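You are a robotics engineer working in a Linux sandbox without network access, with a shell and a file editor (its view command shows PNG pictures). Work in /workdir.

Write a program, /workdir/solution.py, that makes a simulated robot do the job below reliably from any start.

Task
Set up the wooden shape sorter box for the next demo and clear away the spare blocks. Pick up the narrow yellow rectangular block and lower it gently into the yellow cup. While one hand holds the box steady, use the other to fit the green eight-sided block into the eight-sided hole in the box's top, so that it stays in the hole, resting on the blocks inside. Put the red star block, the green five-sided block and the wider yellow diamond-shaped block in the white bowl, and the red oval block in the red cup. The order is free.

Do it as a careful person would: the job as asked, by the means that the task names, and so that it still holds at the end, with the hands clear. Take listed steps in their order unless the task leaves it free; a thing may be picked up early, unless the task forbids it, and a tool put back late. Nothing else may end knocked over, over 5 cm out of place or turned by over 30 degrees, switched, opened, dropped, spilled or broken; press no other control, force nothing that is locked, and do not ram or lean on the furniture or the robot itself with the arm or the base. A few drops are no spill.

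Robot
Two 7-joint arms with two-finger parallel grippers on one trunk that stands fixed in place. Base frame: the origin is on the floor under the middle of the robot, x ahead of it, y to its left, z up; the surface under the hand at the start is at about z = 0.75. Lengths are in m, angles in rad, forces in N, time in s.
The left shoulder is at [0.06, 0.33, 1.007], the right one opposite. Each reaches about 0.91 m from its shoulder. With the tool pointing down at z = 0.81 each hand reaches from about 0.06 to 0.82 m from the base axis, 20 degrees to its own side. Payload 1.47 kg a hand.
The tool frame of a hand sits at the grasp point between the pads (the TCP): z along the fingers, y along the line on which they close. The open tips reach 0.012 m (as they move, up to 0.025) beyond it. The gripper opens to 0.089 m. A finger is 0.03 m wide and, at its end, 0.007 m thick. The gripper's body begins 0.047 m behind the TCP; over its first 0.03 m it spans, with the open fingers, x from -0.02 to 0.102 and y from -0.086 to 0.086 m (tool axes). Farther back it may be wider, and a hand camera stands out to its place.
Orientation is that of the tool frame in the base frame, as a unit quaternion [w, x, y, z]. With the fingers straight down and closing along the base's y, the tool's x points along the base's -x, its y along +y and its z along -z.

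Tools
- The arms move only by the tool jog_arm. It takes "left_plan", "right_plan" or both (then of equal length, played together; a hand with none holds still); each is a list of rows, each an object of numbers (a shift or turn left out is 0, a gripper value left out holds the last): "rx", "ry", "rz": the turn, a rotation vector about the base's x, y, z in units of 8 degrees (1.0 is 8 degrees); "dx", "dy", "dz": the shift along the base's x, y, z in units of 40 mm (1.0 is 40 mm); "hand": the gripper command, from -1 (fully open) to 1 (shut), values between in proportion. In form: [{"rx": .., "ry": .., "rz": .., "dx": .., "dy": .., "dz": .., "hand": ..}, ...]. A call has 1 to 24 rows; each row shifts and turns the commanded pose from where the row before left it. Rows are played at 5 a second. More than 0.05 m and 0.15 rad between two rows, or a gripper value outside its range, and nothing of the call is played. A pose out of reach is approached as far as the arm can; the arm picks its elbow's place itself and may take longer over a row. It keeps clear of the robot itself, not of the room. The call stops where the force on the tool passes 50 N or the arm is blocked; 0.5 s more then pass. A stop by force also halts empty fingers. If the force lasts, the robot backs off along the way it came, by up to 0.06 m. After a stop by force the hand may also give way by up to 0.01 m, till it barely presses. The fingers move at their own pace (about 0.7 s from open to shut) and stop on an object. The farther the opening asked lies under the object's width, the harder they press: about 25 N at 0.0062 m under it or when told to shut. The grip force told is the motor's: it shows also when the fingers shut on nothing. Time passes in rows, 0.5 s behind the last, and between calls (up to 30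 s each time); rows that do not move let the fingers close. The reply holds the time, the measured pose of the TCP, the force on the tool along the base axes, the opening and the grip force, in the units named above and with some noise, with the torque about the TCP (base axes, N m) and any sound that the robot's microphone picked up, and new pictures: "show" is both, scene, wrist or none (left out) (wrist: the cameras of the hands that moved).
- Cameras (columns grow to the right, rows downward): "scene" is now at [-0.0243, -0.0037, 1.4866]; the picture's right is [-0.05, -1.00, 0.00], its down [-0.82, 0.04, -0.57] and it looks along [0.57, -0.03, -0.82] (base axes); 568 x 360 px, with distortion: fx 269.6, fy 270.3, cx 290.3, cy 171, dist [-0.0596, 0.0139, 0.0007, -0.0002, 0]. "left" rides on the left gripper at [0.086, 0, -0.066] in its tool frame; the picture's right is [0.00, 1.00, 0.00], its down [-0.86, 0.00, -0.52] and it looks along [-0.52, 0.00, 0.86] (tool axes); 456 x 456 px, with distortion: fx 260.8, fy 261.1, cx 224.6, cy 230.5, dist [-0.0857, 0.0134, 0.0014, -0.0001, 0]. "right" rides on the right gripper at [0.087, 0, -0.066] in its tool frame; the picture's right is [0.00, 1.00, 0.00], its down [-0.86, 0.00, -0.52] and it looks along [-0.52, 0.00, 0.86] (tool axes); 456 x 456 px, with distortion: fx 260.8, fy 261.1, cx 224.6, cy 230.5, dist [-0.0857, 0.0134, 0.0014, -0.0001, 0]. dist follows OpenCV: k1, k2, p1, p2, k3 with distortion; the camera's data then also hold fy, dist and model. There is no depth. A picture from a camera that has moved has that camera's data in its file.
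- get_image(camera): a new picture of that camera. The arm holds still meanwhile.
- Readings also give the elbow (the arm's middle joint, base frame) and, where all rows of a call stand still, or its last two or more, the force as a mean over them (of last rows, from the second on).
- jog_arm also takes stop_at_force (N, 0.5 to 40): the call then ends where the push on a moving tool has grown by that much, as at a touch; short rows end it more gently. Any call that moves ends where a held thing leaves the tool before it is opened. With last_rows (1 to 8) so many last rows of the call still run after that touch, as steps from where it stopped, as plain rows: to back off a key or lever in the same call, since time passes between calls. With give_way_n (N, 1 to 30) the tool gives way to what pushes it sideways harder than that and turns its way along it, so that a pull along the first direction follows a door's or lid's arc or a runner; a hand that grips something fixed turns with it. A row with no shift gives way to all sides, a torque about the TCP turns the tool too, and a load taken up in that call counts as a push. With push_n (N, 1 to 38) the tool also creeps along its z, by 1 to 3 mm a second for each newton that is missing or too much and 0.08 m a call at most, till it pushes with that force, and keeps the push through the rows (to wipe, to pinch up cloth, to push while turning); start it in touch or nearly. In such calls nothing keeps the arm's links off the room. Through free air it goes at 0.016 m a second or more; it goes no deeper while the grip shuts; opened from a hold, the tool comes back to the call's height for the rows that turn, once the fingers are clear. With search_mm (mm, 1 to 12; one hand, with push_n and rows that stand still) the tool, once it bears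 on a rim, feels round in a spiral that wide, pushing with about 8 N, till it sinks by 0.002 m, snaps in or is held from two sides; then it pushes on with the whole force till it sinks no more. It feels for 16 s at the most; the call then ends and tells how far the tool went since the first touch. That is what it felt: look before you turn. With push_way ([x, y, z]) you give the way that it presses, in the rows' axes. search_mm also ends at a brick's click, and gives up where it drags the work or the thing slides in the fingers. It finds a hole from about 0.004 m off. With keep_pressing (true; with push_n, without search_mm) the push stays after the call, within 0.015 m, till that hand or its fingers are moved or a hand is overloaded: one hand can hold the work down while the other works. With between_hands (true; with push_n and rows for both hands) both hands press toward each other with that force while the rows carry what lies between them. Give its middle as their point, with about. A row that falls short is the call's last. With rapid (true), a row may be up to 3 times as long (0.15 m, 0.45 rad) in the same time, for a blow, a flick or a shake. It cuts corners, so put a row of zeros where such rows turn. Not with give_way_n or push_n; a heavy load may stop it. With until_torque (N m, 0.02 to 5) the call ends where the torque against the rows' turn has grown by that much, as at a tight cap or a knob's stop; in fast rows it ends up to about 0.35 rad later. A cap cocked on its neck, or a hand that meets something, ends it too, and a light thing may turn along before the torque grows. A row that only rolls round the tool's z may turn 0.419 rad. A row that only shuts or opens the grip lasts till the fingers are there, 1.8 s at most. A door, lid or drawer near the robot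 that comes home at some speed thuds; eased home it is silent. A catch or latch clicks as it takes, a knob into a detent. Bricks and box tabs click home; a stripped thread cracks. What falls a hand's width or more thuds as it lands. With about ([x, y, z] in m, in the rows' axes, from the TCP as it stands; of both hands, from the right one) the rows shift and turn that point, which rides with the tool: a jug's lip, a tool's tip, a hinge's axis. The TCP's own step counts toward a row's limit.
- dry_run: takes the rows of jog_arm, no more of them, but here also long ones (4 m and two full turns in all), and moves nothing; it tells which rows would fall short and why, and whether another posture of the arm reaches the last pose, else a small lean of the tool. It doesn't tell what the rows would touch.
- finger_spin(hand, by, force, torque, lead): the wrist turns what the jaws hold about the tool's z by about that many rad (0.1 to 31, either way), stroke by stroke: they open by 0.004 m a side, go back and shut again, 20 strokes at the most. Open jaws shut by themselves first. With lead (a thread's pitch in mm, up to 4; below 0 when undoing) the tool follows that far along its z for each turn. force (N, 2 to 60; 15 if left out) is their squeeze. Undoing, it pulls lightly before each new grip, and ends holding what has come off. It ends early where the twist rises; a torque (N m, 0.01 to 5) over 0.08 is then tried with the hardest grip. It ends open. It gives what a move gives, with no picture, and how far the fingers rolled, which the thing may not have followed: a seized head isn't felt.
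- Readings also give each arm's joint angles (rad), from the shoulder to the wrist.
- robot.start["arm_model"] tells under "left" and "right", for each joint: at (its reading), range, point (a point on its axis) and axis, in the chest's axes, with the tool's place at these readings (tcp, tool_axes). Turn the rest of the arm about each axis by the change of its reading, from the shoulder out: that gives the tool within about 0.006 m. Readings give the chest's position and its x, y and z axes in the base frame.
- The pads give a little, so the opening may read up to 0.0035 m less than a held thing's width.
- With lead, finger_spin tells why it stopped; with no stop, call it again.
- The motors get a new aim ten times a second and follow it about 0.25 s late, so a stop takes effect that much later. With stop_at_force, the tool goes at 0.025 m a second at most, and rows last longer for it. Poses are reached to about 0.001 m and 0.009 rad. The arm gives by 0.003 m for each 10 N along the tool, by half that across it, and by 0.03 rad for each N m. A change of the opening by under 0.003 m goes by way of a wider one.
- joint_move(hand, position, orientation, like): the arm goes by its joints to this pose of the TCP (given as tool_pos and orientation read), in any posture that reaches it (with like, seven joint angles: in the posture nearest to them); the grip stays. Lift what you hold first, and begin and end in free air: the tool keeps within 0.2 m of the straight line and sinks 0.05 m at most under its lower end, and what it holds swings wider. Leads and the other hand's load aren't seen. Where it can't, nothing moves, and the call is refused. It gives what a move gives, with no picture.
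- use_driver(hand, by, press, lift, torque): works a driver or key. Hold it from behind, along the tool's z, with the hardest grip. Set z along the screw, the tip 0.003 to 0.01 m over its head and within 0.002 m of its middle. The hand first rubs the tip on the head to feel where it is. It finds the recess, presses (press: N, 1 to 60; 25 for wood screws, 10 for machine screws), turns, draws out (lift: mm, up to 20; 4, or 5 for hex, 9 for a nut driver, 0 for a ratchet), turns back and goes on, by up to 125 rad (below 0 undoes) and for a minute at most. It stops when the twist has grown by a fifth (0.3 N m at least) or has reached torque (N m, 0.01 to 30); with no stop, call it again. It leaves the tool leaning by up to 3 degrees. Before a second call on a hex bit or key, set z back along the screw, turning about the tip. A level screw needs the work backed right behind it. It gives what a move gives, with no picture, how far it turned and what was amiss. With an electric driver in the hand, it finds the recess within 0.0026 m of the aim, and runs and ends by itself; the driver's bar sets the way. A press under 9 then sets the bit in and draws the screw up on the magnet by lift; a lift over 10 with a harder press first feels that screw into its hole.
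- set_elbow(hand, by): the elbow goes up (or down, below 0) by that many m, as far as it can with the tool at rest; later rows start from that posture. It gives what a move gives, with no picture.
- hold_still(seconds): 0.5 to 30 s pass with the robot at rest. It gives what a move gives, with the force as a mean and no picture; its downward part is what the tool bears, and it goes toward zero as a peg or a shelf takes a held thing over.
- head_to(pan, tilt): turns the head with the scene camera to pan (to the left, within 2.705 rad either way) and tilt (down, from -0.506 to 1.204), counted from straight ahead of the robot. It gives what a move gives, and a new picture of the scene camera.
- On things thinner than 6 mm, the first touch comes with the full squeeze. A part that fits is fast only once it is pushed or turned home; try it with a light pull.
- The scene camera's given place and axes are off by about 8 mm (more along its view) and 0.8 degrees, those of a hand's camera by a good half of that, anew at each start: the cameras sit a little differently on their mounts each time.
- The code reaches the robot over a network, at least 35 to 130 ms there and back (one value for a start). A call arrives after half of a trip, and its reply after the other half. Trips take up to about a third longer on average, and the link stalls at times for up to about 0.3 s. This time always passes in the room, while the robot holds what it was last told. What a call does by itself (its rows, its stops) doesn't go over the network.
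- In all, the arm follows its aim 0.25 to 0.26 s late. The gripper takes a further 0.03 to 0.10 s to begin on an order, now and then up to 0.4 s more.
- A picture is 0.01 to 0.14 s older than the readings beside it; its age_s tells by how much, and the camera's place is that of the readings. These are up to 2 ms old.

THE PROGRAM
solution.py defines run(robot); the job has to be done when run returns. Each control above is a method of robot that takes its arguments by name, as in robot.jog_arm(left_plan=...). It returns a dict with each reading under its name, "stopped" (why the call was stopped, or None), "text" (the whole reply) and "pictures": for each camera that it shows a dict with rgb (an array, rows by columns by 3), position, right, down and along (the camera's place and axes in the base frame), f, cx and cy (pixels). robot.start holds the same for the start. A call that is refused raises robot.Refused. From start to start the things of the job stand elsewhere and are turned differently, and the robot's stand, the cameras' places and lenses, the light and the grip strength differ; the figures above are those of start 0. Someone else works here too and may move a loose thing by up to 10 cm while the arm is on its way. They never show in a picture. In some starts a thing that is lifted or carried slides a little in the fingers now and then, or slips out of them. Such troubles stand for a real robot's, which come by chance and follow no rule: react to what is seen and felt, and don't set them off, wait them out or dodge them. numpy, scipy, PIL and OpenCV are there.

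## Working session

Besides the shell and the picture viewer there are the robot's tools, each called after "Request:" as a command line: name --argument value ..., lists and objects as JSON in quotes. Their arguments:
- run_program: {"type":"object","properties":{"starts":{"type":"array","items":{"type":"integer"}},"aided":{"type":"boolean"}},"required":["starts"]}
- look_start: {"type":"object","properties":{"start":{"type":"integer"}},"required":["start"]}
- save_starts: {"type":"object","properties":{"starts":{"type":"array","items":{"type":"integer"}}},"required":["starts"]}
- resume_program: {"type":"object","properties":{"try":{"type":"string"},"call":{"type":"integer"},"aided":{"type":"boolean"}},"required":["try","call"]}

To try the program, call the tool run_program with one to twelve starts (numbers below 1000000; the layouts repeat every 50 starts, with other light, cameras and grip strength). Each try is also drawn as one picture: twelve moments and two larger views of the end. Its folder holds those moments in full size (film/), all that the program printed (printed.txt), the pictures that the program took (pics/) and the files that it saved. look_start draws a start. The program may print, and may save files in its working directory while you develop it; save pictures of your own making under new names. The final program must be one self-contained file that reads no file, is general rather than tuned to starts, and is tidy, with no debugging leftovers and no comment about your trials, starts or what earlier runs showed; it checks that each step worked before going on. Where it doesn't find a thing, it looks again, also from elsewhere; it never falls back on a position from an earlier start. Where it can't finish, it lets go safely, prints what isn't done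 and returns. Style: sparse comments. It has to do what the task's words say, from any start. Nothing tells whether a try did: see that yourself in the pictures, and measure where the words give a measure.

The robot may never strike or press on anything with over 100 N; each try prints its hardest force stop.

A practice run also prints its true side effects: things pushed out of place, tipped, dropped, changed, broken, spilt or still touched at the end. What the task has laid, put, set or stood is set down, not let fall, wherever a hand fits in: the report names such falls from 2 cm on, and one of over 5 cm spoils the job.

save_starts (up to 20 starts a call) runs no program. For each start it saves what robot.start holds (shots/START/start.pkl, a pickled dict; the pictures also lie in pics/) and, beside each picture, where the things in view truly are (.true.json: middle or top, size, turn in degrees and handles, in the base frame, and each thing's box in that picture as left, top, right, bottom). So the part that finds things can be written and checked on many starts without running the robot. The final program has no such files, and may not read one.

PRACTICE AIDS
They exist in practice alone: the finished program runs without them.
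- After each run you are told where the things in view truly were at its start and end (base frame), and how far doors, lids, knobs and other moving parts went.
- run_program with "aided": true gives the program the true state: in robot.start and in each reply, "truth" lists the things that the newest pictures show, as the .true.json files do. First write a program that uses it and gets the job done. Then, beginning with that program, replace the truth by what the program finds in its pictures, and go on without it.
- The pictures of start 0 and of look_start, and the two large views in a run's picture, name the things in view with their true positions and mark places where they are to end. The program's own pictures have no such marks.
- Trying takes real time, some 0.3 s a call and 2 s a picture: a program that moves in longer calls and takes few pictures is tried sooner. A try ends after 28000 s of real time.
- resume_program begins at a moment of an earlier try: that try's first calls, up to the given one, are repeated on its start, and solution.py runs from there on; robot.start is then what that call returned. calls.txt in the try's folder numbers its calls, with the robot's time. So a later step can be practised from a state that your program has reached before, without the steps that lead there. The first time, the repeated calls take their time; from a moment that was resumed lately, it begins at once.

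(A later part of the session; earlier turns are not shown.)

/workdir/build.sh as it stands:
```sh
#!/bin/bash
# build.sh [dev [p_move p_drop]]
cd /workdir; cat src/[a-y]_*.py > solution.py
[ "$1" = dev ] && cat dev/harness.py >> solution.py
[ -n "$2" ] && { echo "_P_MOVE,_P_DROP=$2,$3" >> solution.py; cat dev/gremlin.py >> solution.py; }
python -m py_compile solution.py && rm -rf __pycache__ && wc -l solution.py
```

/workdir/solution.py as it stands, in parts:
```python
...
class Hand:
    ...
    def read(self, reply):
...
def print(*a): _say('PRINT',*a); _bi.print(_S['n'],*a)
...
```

Request:
run_program --starts '[215,216,217,218,219,220,221,222,223,224,225,226]'

```text
start 215: the program ran to its end; ended at 365 s after 189 calls; force stops 0; side effects: none; picture: runs/024_start215/film.png
truly, at the start (base frame, m): rectangle block middle [0.672, 0.188, 0.913], turned 33.0 degrees; cup yellow top [0.666, -0.114, 0.754], turned 158.0 degrees; shape sorter box middle [0.621, 0.183, 0.821], turned 49.0 degrees; octagon block middle [0.475, 0.158, 0.77], turned 61.0 degrees; octagon hole top [0.627, 0.141, 0.886], turned 49.0 degrees; star block middle [0.419, -0.139, 0.77], turned -22.0 degrees; bowl top [0.432, -0.384, 0.757], turned -155.0 degrees; pentagon block middle [0.503, -0.13, 0.77], turned 83.0 degrees; diamond block middle [0.363, -0.072, 0.77], turned -98.0 degrees; oval block middle [0.572, -0.086, 0.77], turned -174.0 degrees; bowl middle [0.432, -0.384, 0.778], turned -155.0 degrees; round power plug middle [0.668, 0.521, 0.771], turned -100.0 degrees; network plug middle [0.672, 0.497, 0.776], turned -100.0 degrees
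truly, at the end (base frame, m): rectangle block middle [0.669, -0.116, 0.774], turned 46.0 degrees; cup yellow top [0.667, -0.114, 0.754], turned 158.0 degrees; shape sorter box middle [0.621, 0.183, 0.821], turned 49.0 degrees; octagon block middle [0.626, 0.142, 0.876], turned -176.0 degrees; octagon hole top [0.627, 0.141, 0.886], turned 49.0 degrees; star block middle [0.445, -0.405, 0.781], turned 77.0 degrees; bowl top [0.436, -0.388, 0.757], turned -153.0 degrees; pentagon block middle [0.465, -0.375, 0.789], turned 49.0 degrees; diamond block middle [0.425, -0.376, 0.777], turned -165.0 degrees; oval block middle [0.694, -0.334, 0.774], turned 89.0 degrees; cup red top [0.691, -0.333, 0.754], turned 164.0 degrees; bowl middle [0.436, -0.388, 0.778], turned -153.0 degrees; round peg middle [0.529, -0.54, 0.784], turned -90.0 degrees; square peg middle [0.529, -0.59, 0.784], turned -90.0 degrees; sorting tray middle [0.494, -0.6, 0.762], turned -90.0 degrees; hexagonal peg middle [0.529, -0.64, 0.784], turned -90.0 degrees
truly, parts that move: sliding lid slides from 0 (shut) to 120 (open) mm: -0 at the start, -0 to -0 on the way, -0 at the end

start 216: the program ran to its end; ended at 389 s after 209 calls; force stops 0; side effects: none; picture: runs/024_start216/film.png
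truly, at the start (base frame, m): rectangle block middle [0.532, 0.159, 0.913], turned 3.0 degrees; cup yellow top [0.728, 0.028, 0.754], turned -57.0 degrees; shape sorter box middle [0.486, 0.18, 0.821], turned 19.0 degrees; octagon block middle [0.347, 0.287, 0.77], turned -127.0 degrees; octagon hole top [0.47, 0.141, 0.886], turned 19.0 degrees; star block middle [0.534, 0.018, 0.77], turned -82.0 degrees; bowl top [0.406, -0.358, 0.757], turned 69.0 degrees; pentagon block middle [0.535, -0.071, 0.77], turned -105.0 degrees; diamond block middle [0.419, -0.116, 0.77], turned 53.0 degrees; oval block middle [0.391, 0.027, 0.77], turned 150.0 degrees; cup red top [0.707, -0.188, 0.754], turned 132.0 degrees; sliding lid middle [0.428, 0.16, 0.829], slid to -0.0 (shut 0.0, open 0.12); clover block middle [0.475, 0.133, 0.839], turned 109.0 degrees; trapezoid block middle [0.437, 0.207, 0.779], turned -161.0 degrees; square block middle [0.474, 0.133, 0.774], turned 19.0 degrees; triangle block middle [0.506, 0.232, 0.779], turned 53.0 degrees
truly, at the end (base frame, m): rectangle block middle [0.727, 0.028, 0.774], turned 76.0 degrees; cup yellow top [0.728, 0.028, 0.754], turned -57.0 degrees; shape sorter box middle [0.485, 0.18, 0.821], turned 19.0 degrees; octagon block middle [0.469, 0.143, 0.876], turned 109.0 degrees; octagon hole top [0.469, 0.142, 0.886], turned 19.0 degrees; star block middle [0.411, -0.334, 0.781], turned 132.0 degrees; bowl top [0.41, -0.352, 0.757], turned 63.0 degrees; pentagon block middle [0.442, -0.354, 0.788], turned -123.0 degrees; diamond block middle [0.407, -0.367, 0.777], turned -2.0 degrees; oval block middle [0.707, -0.187, 0.774], turned -61.0 degrees; round peg middle [0.435, -0.54, 0.784], turned -90.0 degrees; square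 peg middle [0.435, -0.59, 0.784], turned -90.0 degrees; sorting tray middle [0.4, -0.6, 0.762], turned -90.0 degrees; hexagonal peg middle [0.435, -0.64, 0.784], turned -90.0 degrees; bowl middle [0.41, -0.352, 0.778], turned 63.0 degrees
truly, parts that move: sliding lid slides from 0 (shut) to 120 (open) mm: -0 at the start, -0 to -0 on the way, -0 at the end

start 217: the program ran to its end; ended at 351 s after 186 calls; force stops 0; side effects: none; picture: runs/024_start217/film.png
truly, at the start (base frame, m): rectangle block middle [0.612, 0.179, 0.913], turned 48.0 degrees; cup yellow top [0.523, -0.003, 0.754], turned -59.0 degrees; shape sorter box middle [0.564, 0.162, 0.821], turned 64.0 degrees; octagon block middle [0.37, 0.284, 0.77], turned -120.0 degrees; octagon hole top [0.58, 0.123, 0.886], turned 64.0 degrees; star block middle [0.453, -0.101, 0.77], turned 145.0 degrees; bowl top [0.376, -0.347, 0.757], turned 8.0 degrees; pentagon block middle [0.615, -0.314, 0.77], turned -18.0 degrees; diamond block middle [0.528, -0.301, 0.77], turned 89.0 degrees; oval block middle [0.362, 0.036, 0.77], turned 106.0 degrees; cup red top [0.72, -0.215, 0.754], turned -163.0 degrees; sliding lid middle [0.537, 0.107, 0.829], slid to -0.0 (shut 0.0, open 0.12); clover block middle [0.588, 0.121, 0.839], turned 154.0 degrees; trapezoid block middle [0.51, 0.147, 0.779], turned -116.0 degrees; hexagon block middle [0.588, 0.121, 0.805], turned 64.0 degrees; bowl middle [0.376, -0.347, 0.778], turned 8.0 degrees
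truly, at the end (base frame, m): rectangle block middle [0.524, -0.004, 0.774], turned 63.0 degrees; cup yellow top [0.523, -0.003, 0.754], turned -59.0 degrees; shape sorter box middle [0.564, 0.162, 0.821], turned 64.0 degrees; octagon block middle [0.58, 0.124, 0.876], turned -161.0 degrees; octagon hole top [0.58, 0.123, 0.886], turned 64.0 degrees; star block middle [0.35, -0.338, 0.782], turned 130.0 degrees; bowl top [0.367, -0.351, 0.757], turned 9.0 degrees; pentagon block middle [0.342, -0.371, 0.789], turned 31.0 degrees; diamond block middle [0.381, -0.359, 0.777], turned 33.0 degrees; oval block middle [0.719, -0.214, 0.774], turned 104.0 degrees; cup red top [0.72, -0.215, 0.754], turned -163.0 degrees; round peg middle [0.446, -0.54, 0.784], turned -90.0 degrees; bowl middle [0.367, -0.351, 0.778], turned 9.0 degrees; square peg middle [0.446, -0.59, 0.784], turned -90.0 degrees; sorting tray middle [0.411, -0.6, 0.762], turned -90.0 degrees; hexagonal peg middle [0.446, -0.64, 0.784], turned -90.0 degrees
truly, parts that move: sliding lid slides from 0 (shut) to 120 (open) mm: -0 at the start, -0 to -0 on the way, -0 at the end

start 218: the program ran to its end; ended at 410 s after 212 calls; force stops 0; side effects: none; picture: runs/024_start218/film.png
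truly, at the start (base frame, m): rectangle block middle [0.383, 0.059, 0.913], turned 153.0 degrees; cup yellow top [0.737, 0.075, 0.754], turned -172.0 degrees; shape sorter box middle [0.412, 0.018, 0.821], turned 169.0 degrees; octagon block middle [0.402, 0.17, 0.77], turned 131.0 degrees; octagon hole top [0.445, 0.043, 0.886], turned 169.0 degrees; star block middle [0.385, -0.109, 0.77], turned -111.0 degrees; bowl top [0.476, -0.279, 0.757], turned -90.0 degrees; pentagon block middle [0.658, -0.191, 0.77], turned 42.0 degrees; diamond block middle [0.4, -0.172, 0.77], turned 6.0 degrees; oval block middle [0.58, -0.261, 0.77], turned -11.0 degrees; clover block middle [0.446, 0.052, 0.839], turned -101.0 degrees; sliding lid middle [0.472, 0.005, 0.829], slid to -0.0 (shut 0.0, open 0.12); parallelogram block middle [0.392, 0.065, 0.779], turned 173.0 degrees; bowl middle [0.476, -0.279, 0.778], turned -90.0 degrees; triangle block middle [0.369, -0.017, 0.779], turned -157.0 degrees; trapezoid block middle [0.44, -0.031, 0.779], turned -11.0 degrees
truly, at the end (base frame, m): rectangle block middle [0.737, 0.074, 0.774], turned -120.0 degrees; cup yellow top [0.737, 0.075, 0.754], turned -172.0 degrees; shape sorter box middle [0.412, 0.018, 0.821], turned 169.0 degrees; octagon block middle [0.445, 0.043, 0.876], turned 34.0 degrees; octagon hole top [0.445, 0.043, 0.886], turned 169.0 degrees; star block middle [0.461, -0.298, 0.782], turned 89.0 degrees; bowl top [0.476, -0.284, 0.757], turned -90.0 degrees; pentagon block middle [0.499, -0.3, 0.786], turned 61.0 degrees; diamond block middle [0.48, -0.268, 0.778], turned -33.0 degrees; oval block middle [0.743, -0.075, 0.774], turned 105.0 degrees; round peg middle [0.422, -0.59, 0.784], turned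 -90.0 degrees; square peg middle [0.422, -0.64, 0.784], turned -90.0 degrees; sorting tray middle [0.387, -0.65, 0.762], turned -90.0 degrees; hexagonal peg middle [0.422, -0.69, 0.784], turned -90.0 degrees; bowl middle [0.476, -0.284, 0.778], turned -90.0 degrees
truly, parts that move: sliding lid slides from 0 (shut) to 120 (open) mm: -0 at the start, -0 to -0 on the way, -0 at the end

start 219: the program ran to its end; ended at 405 s after 222 calls; force stops 0; side effects: none; picture: runs/024_start219/film.png
truly, at the start (base frame, m): rectangle block middle [0.547, 0.217, 0.913], turned 105.0 degrees; cup yellow top [0.589, -0.049, 0.754], turned 68.0 degrees; shape sorter box middle [0.536, 0.168, 0.821], turned 121.0 degrees; octagon block middle [0.373, 0.251, 0.77], turned 111.0 degrees; octagon hole top [0.577, 0.16, 0.886], turned 121.0 degrees; star block middle [0.344, 0.118, 0.77], turned 55.0 degrees; bowl top [0.434, -0.304, 0.757], turned -114.0 degrees; pentagon block middle [0.371, -0.17, 0.77], turned 102.0 degrees; diamond block middle [0.603, -0.172, 0.77], turned -133.0 degrees; oval block middle [0.682, 0.133, 0.77], turned 116.0 degrees; cup red top [0.653, -0.326, 0.754], turned -56.0 degrees; sliding lid middle [0.567, 0.115, 0.829], slid to -0.0 (shut 0.0, open 0.12); clover block middle [0.584, 0.166, 0.839], turned -149.0 degrees; triangle block middle [0.481, 0.177, 0.779], turned 155.0 degrees; bowl middle [0.434, -0.304, 0.778], turned -114.0 degrees; trapezoid block middle [0.519, 0.114, 0.779], turned -59.0 degrees
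truly, at the end (base frame, m): rectangle block middle [0.59, -0.048, 0.774], turned 60.0 degrees; cup yellow top [0.589, -0.048, 0.754], turned 68.0 degrees; shape sorter box middle [0.536, 0.168, 0.821], turned 121.0 degrees; octagon block middle [0.577, 0.16, 0.876], turned 76.0 degrees; octagon hole top [0.577, 0.16, 0.886], turned 121.0 degrees; star block middle [0.42, -0.285, 0.78], turned -102.0 degrees; bowl top [0.426, -0.302, 0.757], turned -115.0 degrees; pentagon block middle [0.402, -0.322, 0.787], turned 85.0 degrees; diamond block middle [0.439, -0.313, 0.779], turned -146.0 degrees; oval block middle [0.655, -0.326, 0.774], turned -106.0 degrees; round peg middle [0.447, -0.49, 0.784], turned -90.0 degrees; square peg middle [0.447, -0.54, 0.784], turned -90.0 degrees; hexagonal peg middle [0.447, -0.59, 0.784], turned -90.0 degrees; sorting tray middle [0.412, -0.55, 0.762], turned -90.0 degrees; bowl middle [0.426, -0.302, 0.778], turned -115.0 degrees
truly, parts that move: sliding lid slides from 0 (shut) to 120 (open) mm: -0 at the start, -0 to -0 on the way, -0 at the end

start 220: the program ran to its end; ended at 348 s after 184 calls; force stops 0; side effects: none; picture: runs/024_start220/film.png
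truly, at the start (base frame, m): rectangle block middle [0.6, -0.005, 0.913], turned -153.0 degrees; shape sorter box middle [0.651, -0.005, 0.821], turned -137.0 degrees; octagon block middle [0.437, 0.169, 0.77], turned -130.0 degrees; octagon hole top [0.65, 0.037, 0.886], turned -137.0 degrees; star block middle [0.412, -0.161, 0.77], turned 67.0 degrees; bowl top [0.489, -0.387, 0.757], turned 172.0 degrees; pentagon block middle [0.644, -0.449, 0.77], turned -79.0 degrees; diamond block middle [0.7, -0.293, 0.77], turned -120.0 degrees; oval block middle [0.43, -0.044, 0.77], turned 172.0 degrees; clover block middle [0.643, 0.042, 0.839], turned -47.0 degrees
truly, at the end (base frame, m): rectangle block middle [0.595, -0.22, 0.774], turned 105.0 degrees; cup yellow top [0.593, -0.222, 0.754], turned -76.0 degrees; shape sorter box middle [0.651, -0.005, 0.821], turned -137.0 degrees; octagon block middle [0.649, 0.036, 0.876], turned -92.0 degrees; octagon hole top [0.65, 0.037, 0.886], turned -137.0 degrees; star block middle [0.514, -0.384, 0.782], turned 55.0 degrees; bowl top [0.496, -0.394, 0.757], turned 173.0 degrees; pentagon block middle [0.503, -0.426, 0.791], turned -82.0 degrees; diamond block middle [0.48, -0.392, 0.777], turned -71.0 degrees; oval block middle [0.702, -0.2, 0.774], turned 104.0 degrees; bowl middle [0.496, -0.394, 0.778], turned 173.0 degrees; round peg middle [0.535, -0.622, 0.784], turned -90.0 degrees; square peg middle [0.535, -0.672, 0.784], turned -90.0 degrees; sorting tray middle [0.5, -0.682, 0.762], turned -90.0 degrees
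truly, parts that move: sliding lid slides from 0 (shut) to 120 (open) mm: -0 at the start, -0 to -0 on the way, -0 at the end

start 221: the program ran to its end; ended at 394 s after 210 calls; force stops 0; side effects: none; picture: runs/024_start221/film.png
truly, at the start (base frame, m): rectangle block middle [0.554, 0.15, 0.913], turned -138.0 degrees; cup yellow top [0.765, -0.131, 0.754], turned 64.0 degrees; shape sorter box middle [0.603, 0.163, 0.821], turned -122.0 degrees; octagon block middle [0.529, 0.312, 0.77], turned 26.0 degrees; octagon hole top [0.591, 0.203, 0.886], turned -122.0 degrees; star block middle [0.464, 0.015, 0.77], turned -110.0 degrees; bowl top [0.445, -0.24, 0.757], turned 88.0 degrees; pentagon block middle [0.635, -0.286, 0.77], turned 39.0 degrees; diamond block middle [0.448, -0.109, 0.77], turned 179.0 degrees; oval block middle [0.415, 0.117, 0.77], turned 137.0 degrees; cup red top [0.587, -0.132, 0.754], turned 179.0 degrees; clover block middle [0.583, 0.206, 0.839], turned -32.0 degrees; parallelogram block middle [0.551, 0.161, 0.779], turned -118.0 degrees; bowl middle [0.445, -0.24, 0.778], turned 88.0 degrees; sliding lid middle [0.636, 0.214, 0.829], slid to -0.0 (shut 0.0, open 0.12); square block middle [0.583, 0.207, 0.774], turned -122.0 degrees
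truly, at the end (base frame, m): rectangle block middle [0.768, -0.131, 0.774], turned -76.0 degrees; cup yellow top [0.765, -0.131, 0.754], turned 64.0 degrees; shape sorter box middle [0.603, 0.163, 0.821], turned -122.0 degrees; octagon block middle [0.592, 0.203, 0.876], turned -32.0 degrees; octagon hole top [0.591, 0.203, 0.886], turned -122.0 degrees; star block middle [0.432, -0.263, 0.782], turned 161.0 degrees; bowl top [0.434, -0.242, 0.757], turned 88.0 degrees; pentagon block middle [0.402, -0.228, 0.791], turned 28.0 degrees; diamond block middle [0.442, -0.227, 0.778], turned -180.0 degrees; oval block middle [0.587, -0.131, 0.774], turned -135.0 degrees; round peg middle [0.467, -0.49, 0.784], turned -90.0 degrees; square peg middle [0.467, -0.54, 0.784], turned -90.0 degrees; hexagonal peg middle [0.467, -0.59, 0.784], turned -90.0 degrees; sorting tray middle [0.432, -0.55, 0.762], turned -90.0 degrees; bowl middle [0.434, -0.242, 0.778], turned 88.0 degrees
truly, parts that move: sliding lid slides from 0 (shut) to 120 (open) mm: -0 at the start, -0 to -0 on the way, -0 at the end

start 222: the program ran to its end; ended at 356 s after 186 calls; force stops 0; side effects: none; picture: runs/024_start222/film.png
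truly, at the start (base frame, m): rectangle block middle [0.552, 0.081, 0.913], turned -57.0 degrees; cup yellow top [0.713, -0.061, 0.754], turned -90.0 degrees; shape sorter box middle [0.547, 0.132, 0.821], turned -41.0 degrees; octagon block middle [0.38, 0.087, 0.77], turned -59.0 degrees; octagon hole top [0.505, 0.126, 0.886], turned -41.0 degrees; star block middle [0.445, -0.169, 0.77], turned 35.0 degrees; bowl top [0.405, -0.385, 0.757], turned 20.0 degrees; pentagon block middle [0.46, -0.107, 0.77], turned -10.0 degrees; diamond block middle [0.549, -0.091, 0.77], turned -85.0 degrees; oval block middle [0.675, -0.225, 0.77], turned 109.0 degrees; cup red top [0.624, -0.373, 0.754], turned -88.0 degrees; clover block middle [0.501, 0.119, 0.839], turned 49.0 degrees; sliding lid middle [0.501, 0.172, 0.829], slid to -0.0 (shut 0.0, open 0.12); hexagon block middle [0.501, 0.119, 0.805], turned -41.0 degrees; square block middle [0.501, 0.119, 0.774], turned -41.0 degrees; parallelogram block middle [0.541, 0.081, 0.779], turned -37.0 degrees
truly, at the end (base frame, m): rectangle block middle [0.713, -0.06, 0.774], turned -75.0 degrees; cup yellow top [0.713, -0.061, 0.754], turned -90.0 degrees; shape sorter box middle [0.547, 0.132, 0.821], turned -41.0 degrees; octagon block middle [0.506, 0.127, 0.876], turned -176.0 degrees; octagon hole top [0.505, 0.126, 0.886], turned -41.0 degrees; star block middle [0.416, -0.402, 0.781], turned -113.0 degrees; bowl top [0.415, -0.384, 0.757], turned 23.0 degrees; pentagon block middle [0.447, -0.382, 0.788], turned -27.0 degrees; diamond block middle [0.415, -0.367, 0.779], turned -151.0 degrees; oval block middle [0.623, -0.374, 0.774], turned 105.0 degrees; cup red top [0.624, -0.373, 0.754], turned -88.0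 degrees; bowl middle [0.415, -0.384, 0.778], turned 23.0 degrees; round peg middle [0.485, -0.628, 0.784], turned -90.0 degrees; square peg middle [0.485, -0.678, 0.784], turned -90.0 degrees; sorting tray middle [0.45, -0.688, 0.762], turned -90.0 degrees; hexagonal peg middle [0.485, -0.728, 0.784], turned -90.0 degrees
truly, parts that move: sliding lid slides from 0 (shut) to 120 (open) mm: -0 at the start, -0 to -0 on the way, -0 at the end

start 223: the program ran to its end; ended at 413 s after 210 calls; force stops 0; side effects: none; picture: runs/024_start223/film.png
truly, at the start (base frame, m): rectangle block middle [0.678, 0.145, 0.913], turned -107.0 degrees; cup yellow top [0.806, -0.081, 0.754], turned -175.0 degrees; shape sorter box middle [0.714, 0.181, 0.821], turned -91.0 degrees; octagon block middle [0.429, 0.276, 0.77], turned 72.0 degrees; octagon hole top [0.683, 0.209, 0.886], turned -91.0 degrees; star block middle [0.391, 0.016, 0.77], turned 68.0 degrees; bowl top [0.423, -0.19, 0.757], turned 178.0 degrees; pentagon block middle [0.478, -0.08, 0.77], turned 28.0 degrees; diamond block middle [0.533, 0.084, 0.77], turned 154.0 degrees; oval block middle [0.666, -0.097, 0.77], turned 21.0 degrees; cup red top [0.662, -0.303, 0.754], turned -13.0 degrees; bowl middle [0.423, -0.19, 0.778], turned 178.0 degrees
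truly, at the end (base frame, m): rectangle block middle [0.809, -0.081, 0.774], turned -61.0 degrees; cup yellow top [0.807, -0.082, 0.754], turned -176.0 degrees; shape sorter box middle [0.714, 0.181, 0.821], turned -91.0 degrees; octagon block middle [0.684, 0.209, 0.876], turned 179.0 degrees; octagon hole top [0.683, 0.209, 0.886], turned -91.0 degrees; star block middle [0.433, -0.207, 0.781], turned 143.0 degrees; bowl top [0.427, -0.188, 0.757], turned 178.0 degrees; pentagon block middle [0.455, -0.179, 0.787], turned 35.0 degrees; diamond block middle [0.416, -0.177, 0.777], turned -165.0 degrees; oval block middle [0.664, -0.302, 0.774], turned -77.0 degrees; cup red top [0.662, -0.303, 0.754], turned -13.0 degrees; round peg middle [0.582, -0.54, 0.784], turned -90.0 degrees; square peg middle [0.582, -0.59, 0.784], turned -90.0 degrees; sorting tray middle [0.547, -0.6, 0.762], turned -90.0 degrees
truly, parts that move: sliding lid slides from 0 (shut) to 120 (open) mm: -0 at the start, -0 to -0 on the way, -0 at the end; controller turret turns from 0 (shut) to -50 (open) degrees: 0 at the start, 0 to 0 on the way, 0 at the end

start 224: the program ran to its end; ended at 452 s after 238 calls; force stops 0; side effects: none; picture: runs/024_start224/film.png
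truly, at the start (base frame, m): rectangle block middle [0.676, 0.201, 0.913], turned 106.0 degrees; cup yellow top [0.78, -0.121, 0.754], turned -81.0 degrees; shape sorter box middle [0.666, 0.151, 0.821], turned 122.0 degrees; octagon block middle [0.422, 0.151, 0.77], turned 89.0 degrees; octagon hole top [0.707, 0.144, 0.886], turned 122.0 degrees; star block middle [0.604, -0.115, 0.77], turned 4.0 degrees; bowl top [0.436, -0.337, 0.757], turned -96.0 degrees; pentagon block middle [0.607, -0.233, 0.77], turned 83.0 degrees; diamond block middle [0.451, -0.14, 0.77], turned -119.0 degrees; oval block middle [0.604, 0.005, 0.77], turned 74.0 degrees; cup red top [0.665, -0.447, 0.754], turned -53.0 degrees; bowl middle [0.436, -0.337, 0.778], turned -96.0 degrees; round peg middle [0.497, -0.54, 0.784], turned -90.0 degrees
truly, at the end (base frame, m): rectangle block middle [0.78, -0.123, 0.774], turned 104.0 degrees; cup yellow top [0.78, -0.123, 0.754], turned -80.0 degrees; shape sorter box middle [0.666, 0.151, 0.821], turned 122.0 degrees; octagon block middle [0.706, 0.144, 0.876], turned 167.0 degrees; octagon hole top [0.707, 0.144, 0.886], turned 122.0 degrees; star block middle [0.427, -0.307, 0.782], turned 81.0 degrees; bowl top [0.437, -0.327, 0.757], turned -98.0 degrees; pentagon block middle [0.465, -0.319, 0.786], turned 111.0 degrees; diamond block middle [0.438, -0.343, 0.778], turned -163.0 degrees; oval block middle [0.662, -0.446, 0.774], turned 74.0 degrees; cup red top [0.665, -0.447, 0.754], turned -53.0 degrees; round peg middle [0.497, -0.54, 0.784], turned -90.0 degrees; square peg middle [0.497, -0.59, 0.784], turned -90.0 degrees; bowl middle [0.437, -0.327, 0.778], turned -98.0 degrees; sorting tray middle [0.462, -0.6, 0.762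], turned -90.0 degrees; hexagonal peg middle [0.497, -0.64, 0.784], turned -90.0 degrees
truly, parts that move: sliding lid slides from 0 (shut) to 120 (open) mm: -0 at the start, -0 to -0 on the way, -0 at the end

start 225: the program ran to its end; ended at 370 s after 191 calls; force stops 0; side effects: none; picture: runs/024_start225/film.png
truly, at the start (base frame, m): rectangle block middle [0.401, 0.044, 0.913], turned -142.0 degrees; cup yellow top [0.714, 0.076, 0.754], turned -130.0 degrees; shape sorter box middle [0.451, 0.053, 0.821], turned -126.0 degrees; octagon block middle [0.611, 0.108, 0.77], turned -15.0 degrees; octagon hole top [0.442, 0.094, 0.886], turned -126.0 degrees; star block middle [0.642, -0.063, 0.77], turned -142.0 degrees; bowl top [0.548, -0.41, 0.757], turned 1.0 degrees; pentagon block middle [0.798, -0.343, 0.77], turned 32.0 degrees; diamond block middle [0.479, -0.11, 0.77], turned -13.0 degrees; oval block middle [0.523, -0.282, 0.77], turned 98.0 degrees; cup red top [0.687, -0.301, 0.754], turned -141.0 degrees; clover block middle [0.434, 0.098, 0.839], turned -36.0 degrees; sliding lid middle [0.487, 0.102, 0.829], slid to -0.0 (shut 0.0, open 0.12); hexagon block middle [0.434, 0.098, 0.805], turned -126.0 degrees; parallelogram block middle [0.399, 0.054, 0.779], turned -122.0 degrees; square block middle [0.434, 0.098, 0.774], turned -126.0 degrees
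truly, at the end (base frame, m): rectangle block middle [0.713, 0.076, 0.774], turned -104.0 degrees; cup yellow top [0.714, 0.076, 0.754], turned -130.0 degrees; shape sorter box middle [0.451, 0.053, 0.821], turned -126.0 degrees; octagon block middle [0.442, 0.093, 0.876], turned -36.0 degrees; octagon hole top [0.442, 0.094, 0.886], turned -126.0 degrees; star block middle [0.558, -0.431, 0.782], turned -88.0 degrees; pentagon block middle [0.583, -0.399, 0.792], turned 72.0 degrees; diamond block middle [0.546, -0.398, 0.778], turned -14.0 degrees; oval block middle [0.688, -0.3, 0.774], turned 90.0 degrees; round peg middle [0.535, -0.633, 0.784], turned -90.0 degrees; bowl middle [0.554, -0.411, 0.778], turned -1.0 degrees; square peg middle [0.535, -0.683, 0.784], turned -90.0 degrees
truly, parts that move: sliding lid slides from 0 (shut) to 120 (open) mm: -0 at the start, -0 to -0 on the way, -0 at the end

start 226: the program ran to its end; ended at 358 s after 197 calls; force stops 0; side effects: none; picture: runs/024_start226/film.png
truly, at the start (base frame, m): rectangle block middle [0.476, 0.073, 0.913], turned 69.0 degrees; cup yellow top [0.714, 0.018, 0.754], turned 11.0 degrees; shape sorter box middle [0.438, 0.039, 0.821], turned 85.0 degrees; octagon block middle [0.359, 0.163, 0.77], turned 175.0 degrees; octagon hole top [0.467, 0.009, 0.886], turned 85.0 degrees; star block middle [0.357, -0.173, 0.77], turned -58.0 degrees; bowl top [0.502, -0.323, 0.757], turned 137.0 degrees; pentagon block middle [0.356, -0.236, 0.77], turned 9.0 degrees; diamond block middle [0.572, -0.019, 0.77], turned 96.0 degrees; oval block middle [0.551, -0.099, 0.77], turned -67.0 degrees; clover block middle [0.476, 0.009, 0.839], turned 175.0 degrees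; bowl middle [0.502, -0.323, 0.778], turned 137.0 degrees; sliding lid middle [0.433, -0.022, 0.829], slid to -0.0 (shut 0.0, open 0.12); hexagon block middle [0.476, 0.009, 0.805], turned 85.0 degrees; triangle block middle [0.399, 0.078, 0.779], turned 119.0 degrees; trapezoid block middle [0.393, 0.005, 0.779], turned -95.0 degrees
truly, at the end (base frame, m): rectangle block middle [0.714, 0.019, 0.774], turned 60.0 degrees; cup yellow top [0.714, 0.018, 0.754], turned 11.0 degrees; shape sorter box middle [0.438, 0.039, 0.821], turned 85.0 degrees; octagon block middle [0.467, 0.009, 0.876], turned 85.0 degrees; octagon hole top [0.467, 0.009, 0.886], turned 85.0 degrees; star block middle [0.521, -0.297, 0.784], turned -37.0 degrees; bowl top [0.511, -0.321, 0.757], turned 138.0 degrees; pentagon block middle [0.542, -0.331, 0.789], turned -78.0 degrees; diamond block middle [0.5, -0.333, 0.777], turned 166.0 degrees; oval block middle [0.667, -0.193, 0.774], turned -60.0 degrees; cup red top [0.669, -0.191, 0.754], turned -35.0 degrees; round peg middle [0.485, -0.56, 0.784], turned -90.0 degrees; square peg middle [0.485, -0.61, 0.784], turned -90.0 degrees; sorting tray middle [0.45, -0.62, 0.762], turned -90.0 degrees; hexagonal peg middle [0.485, -0.66, 0.784], turned -90.0 degrees; bowl middle [0.511, -0.321, 0.778], turned 138.0 degrees
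truly, parts that move: sliding lid slides from 0 (shut) to 120 (open) mm: -0 at the start, -0 to -0 on the way, -0 at the end
```

```bash
cd /workdir && ./build.sh && wc -l solution.py && grep -n "_say\|_LOG\|gremlin" solution.py; python -c "import ast;ast.parse(open('solution.py').read());print('ok')"; ls; ls src dev
```

```text
1590 solution.py
1590 solution.py
ok
build.sh
dev
pics
runs
shots
solution.py
src
start0
dev:
ba.py
ba2.py
c1.py
c2.py
cam0.py
cands.pkl
col.py
collect.py
d1.py
data.py
ed.py
f1.py
f2.py
g.png
g2.png
gremlin.py
grid.py
h1.py
h2.py
h3.py
harness.py
j1.py
lib.py
m0.png
m16.png
m24.png
m32.png
m8.png
mont.py
mounts.pkl
o1.py
o3.py
obs.pkl
p1.py
p2.py
px.pkl
runlog.py
show.sh
sum.sh
t1.py
t2.py
t3.py
t4.py
t5.py
t6.py
t7.py
t8.py
top.py
truth.py
v1.py
v2.py
v3.py

src:
a_head.py
b_models.py
c_vision.py
d_world.py
e_arm.py
f_plan.py
g_job.py
```

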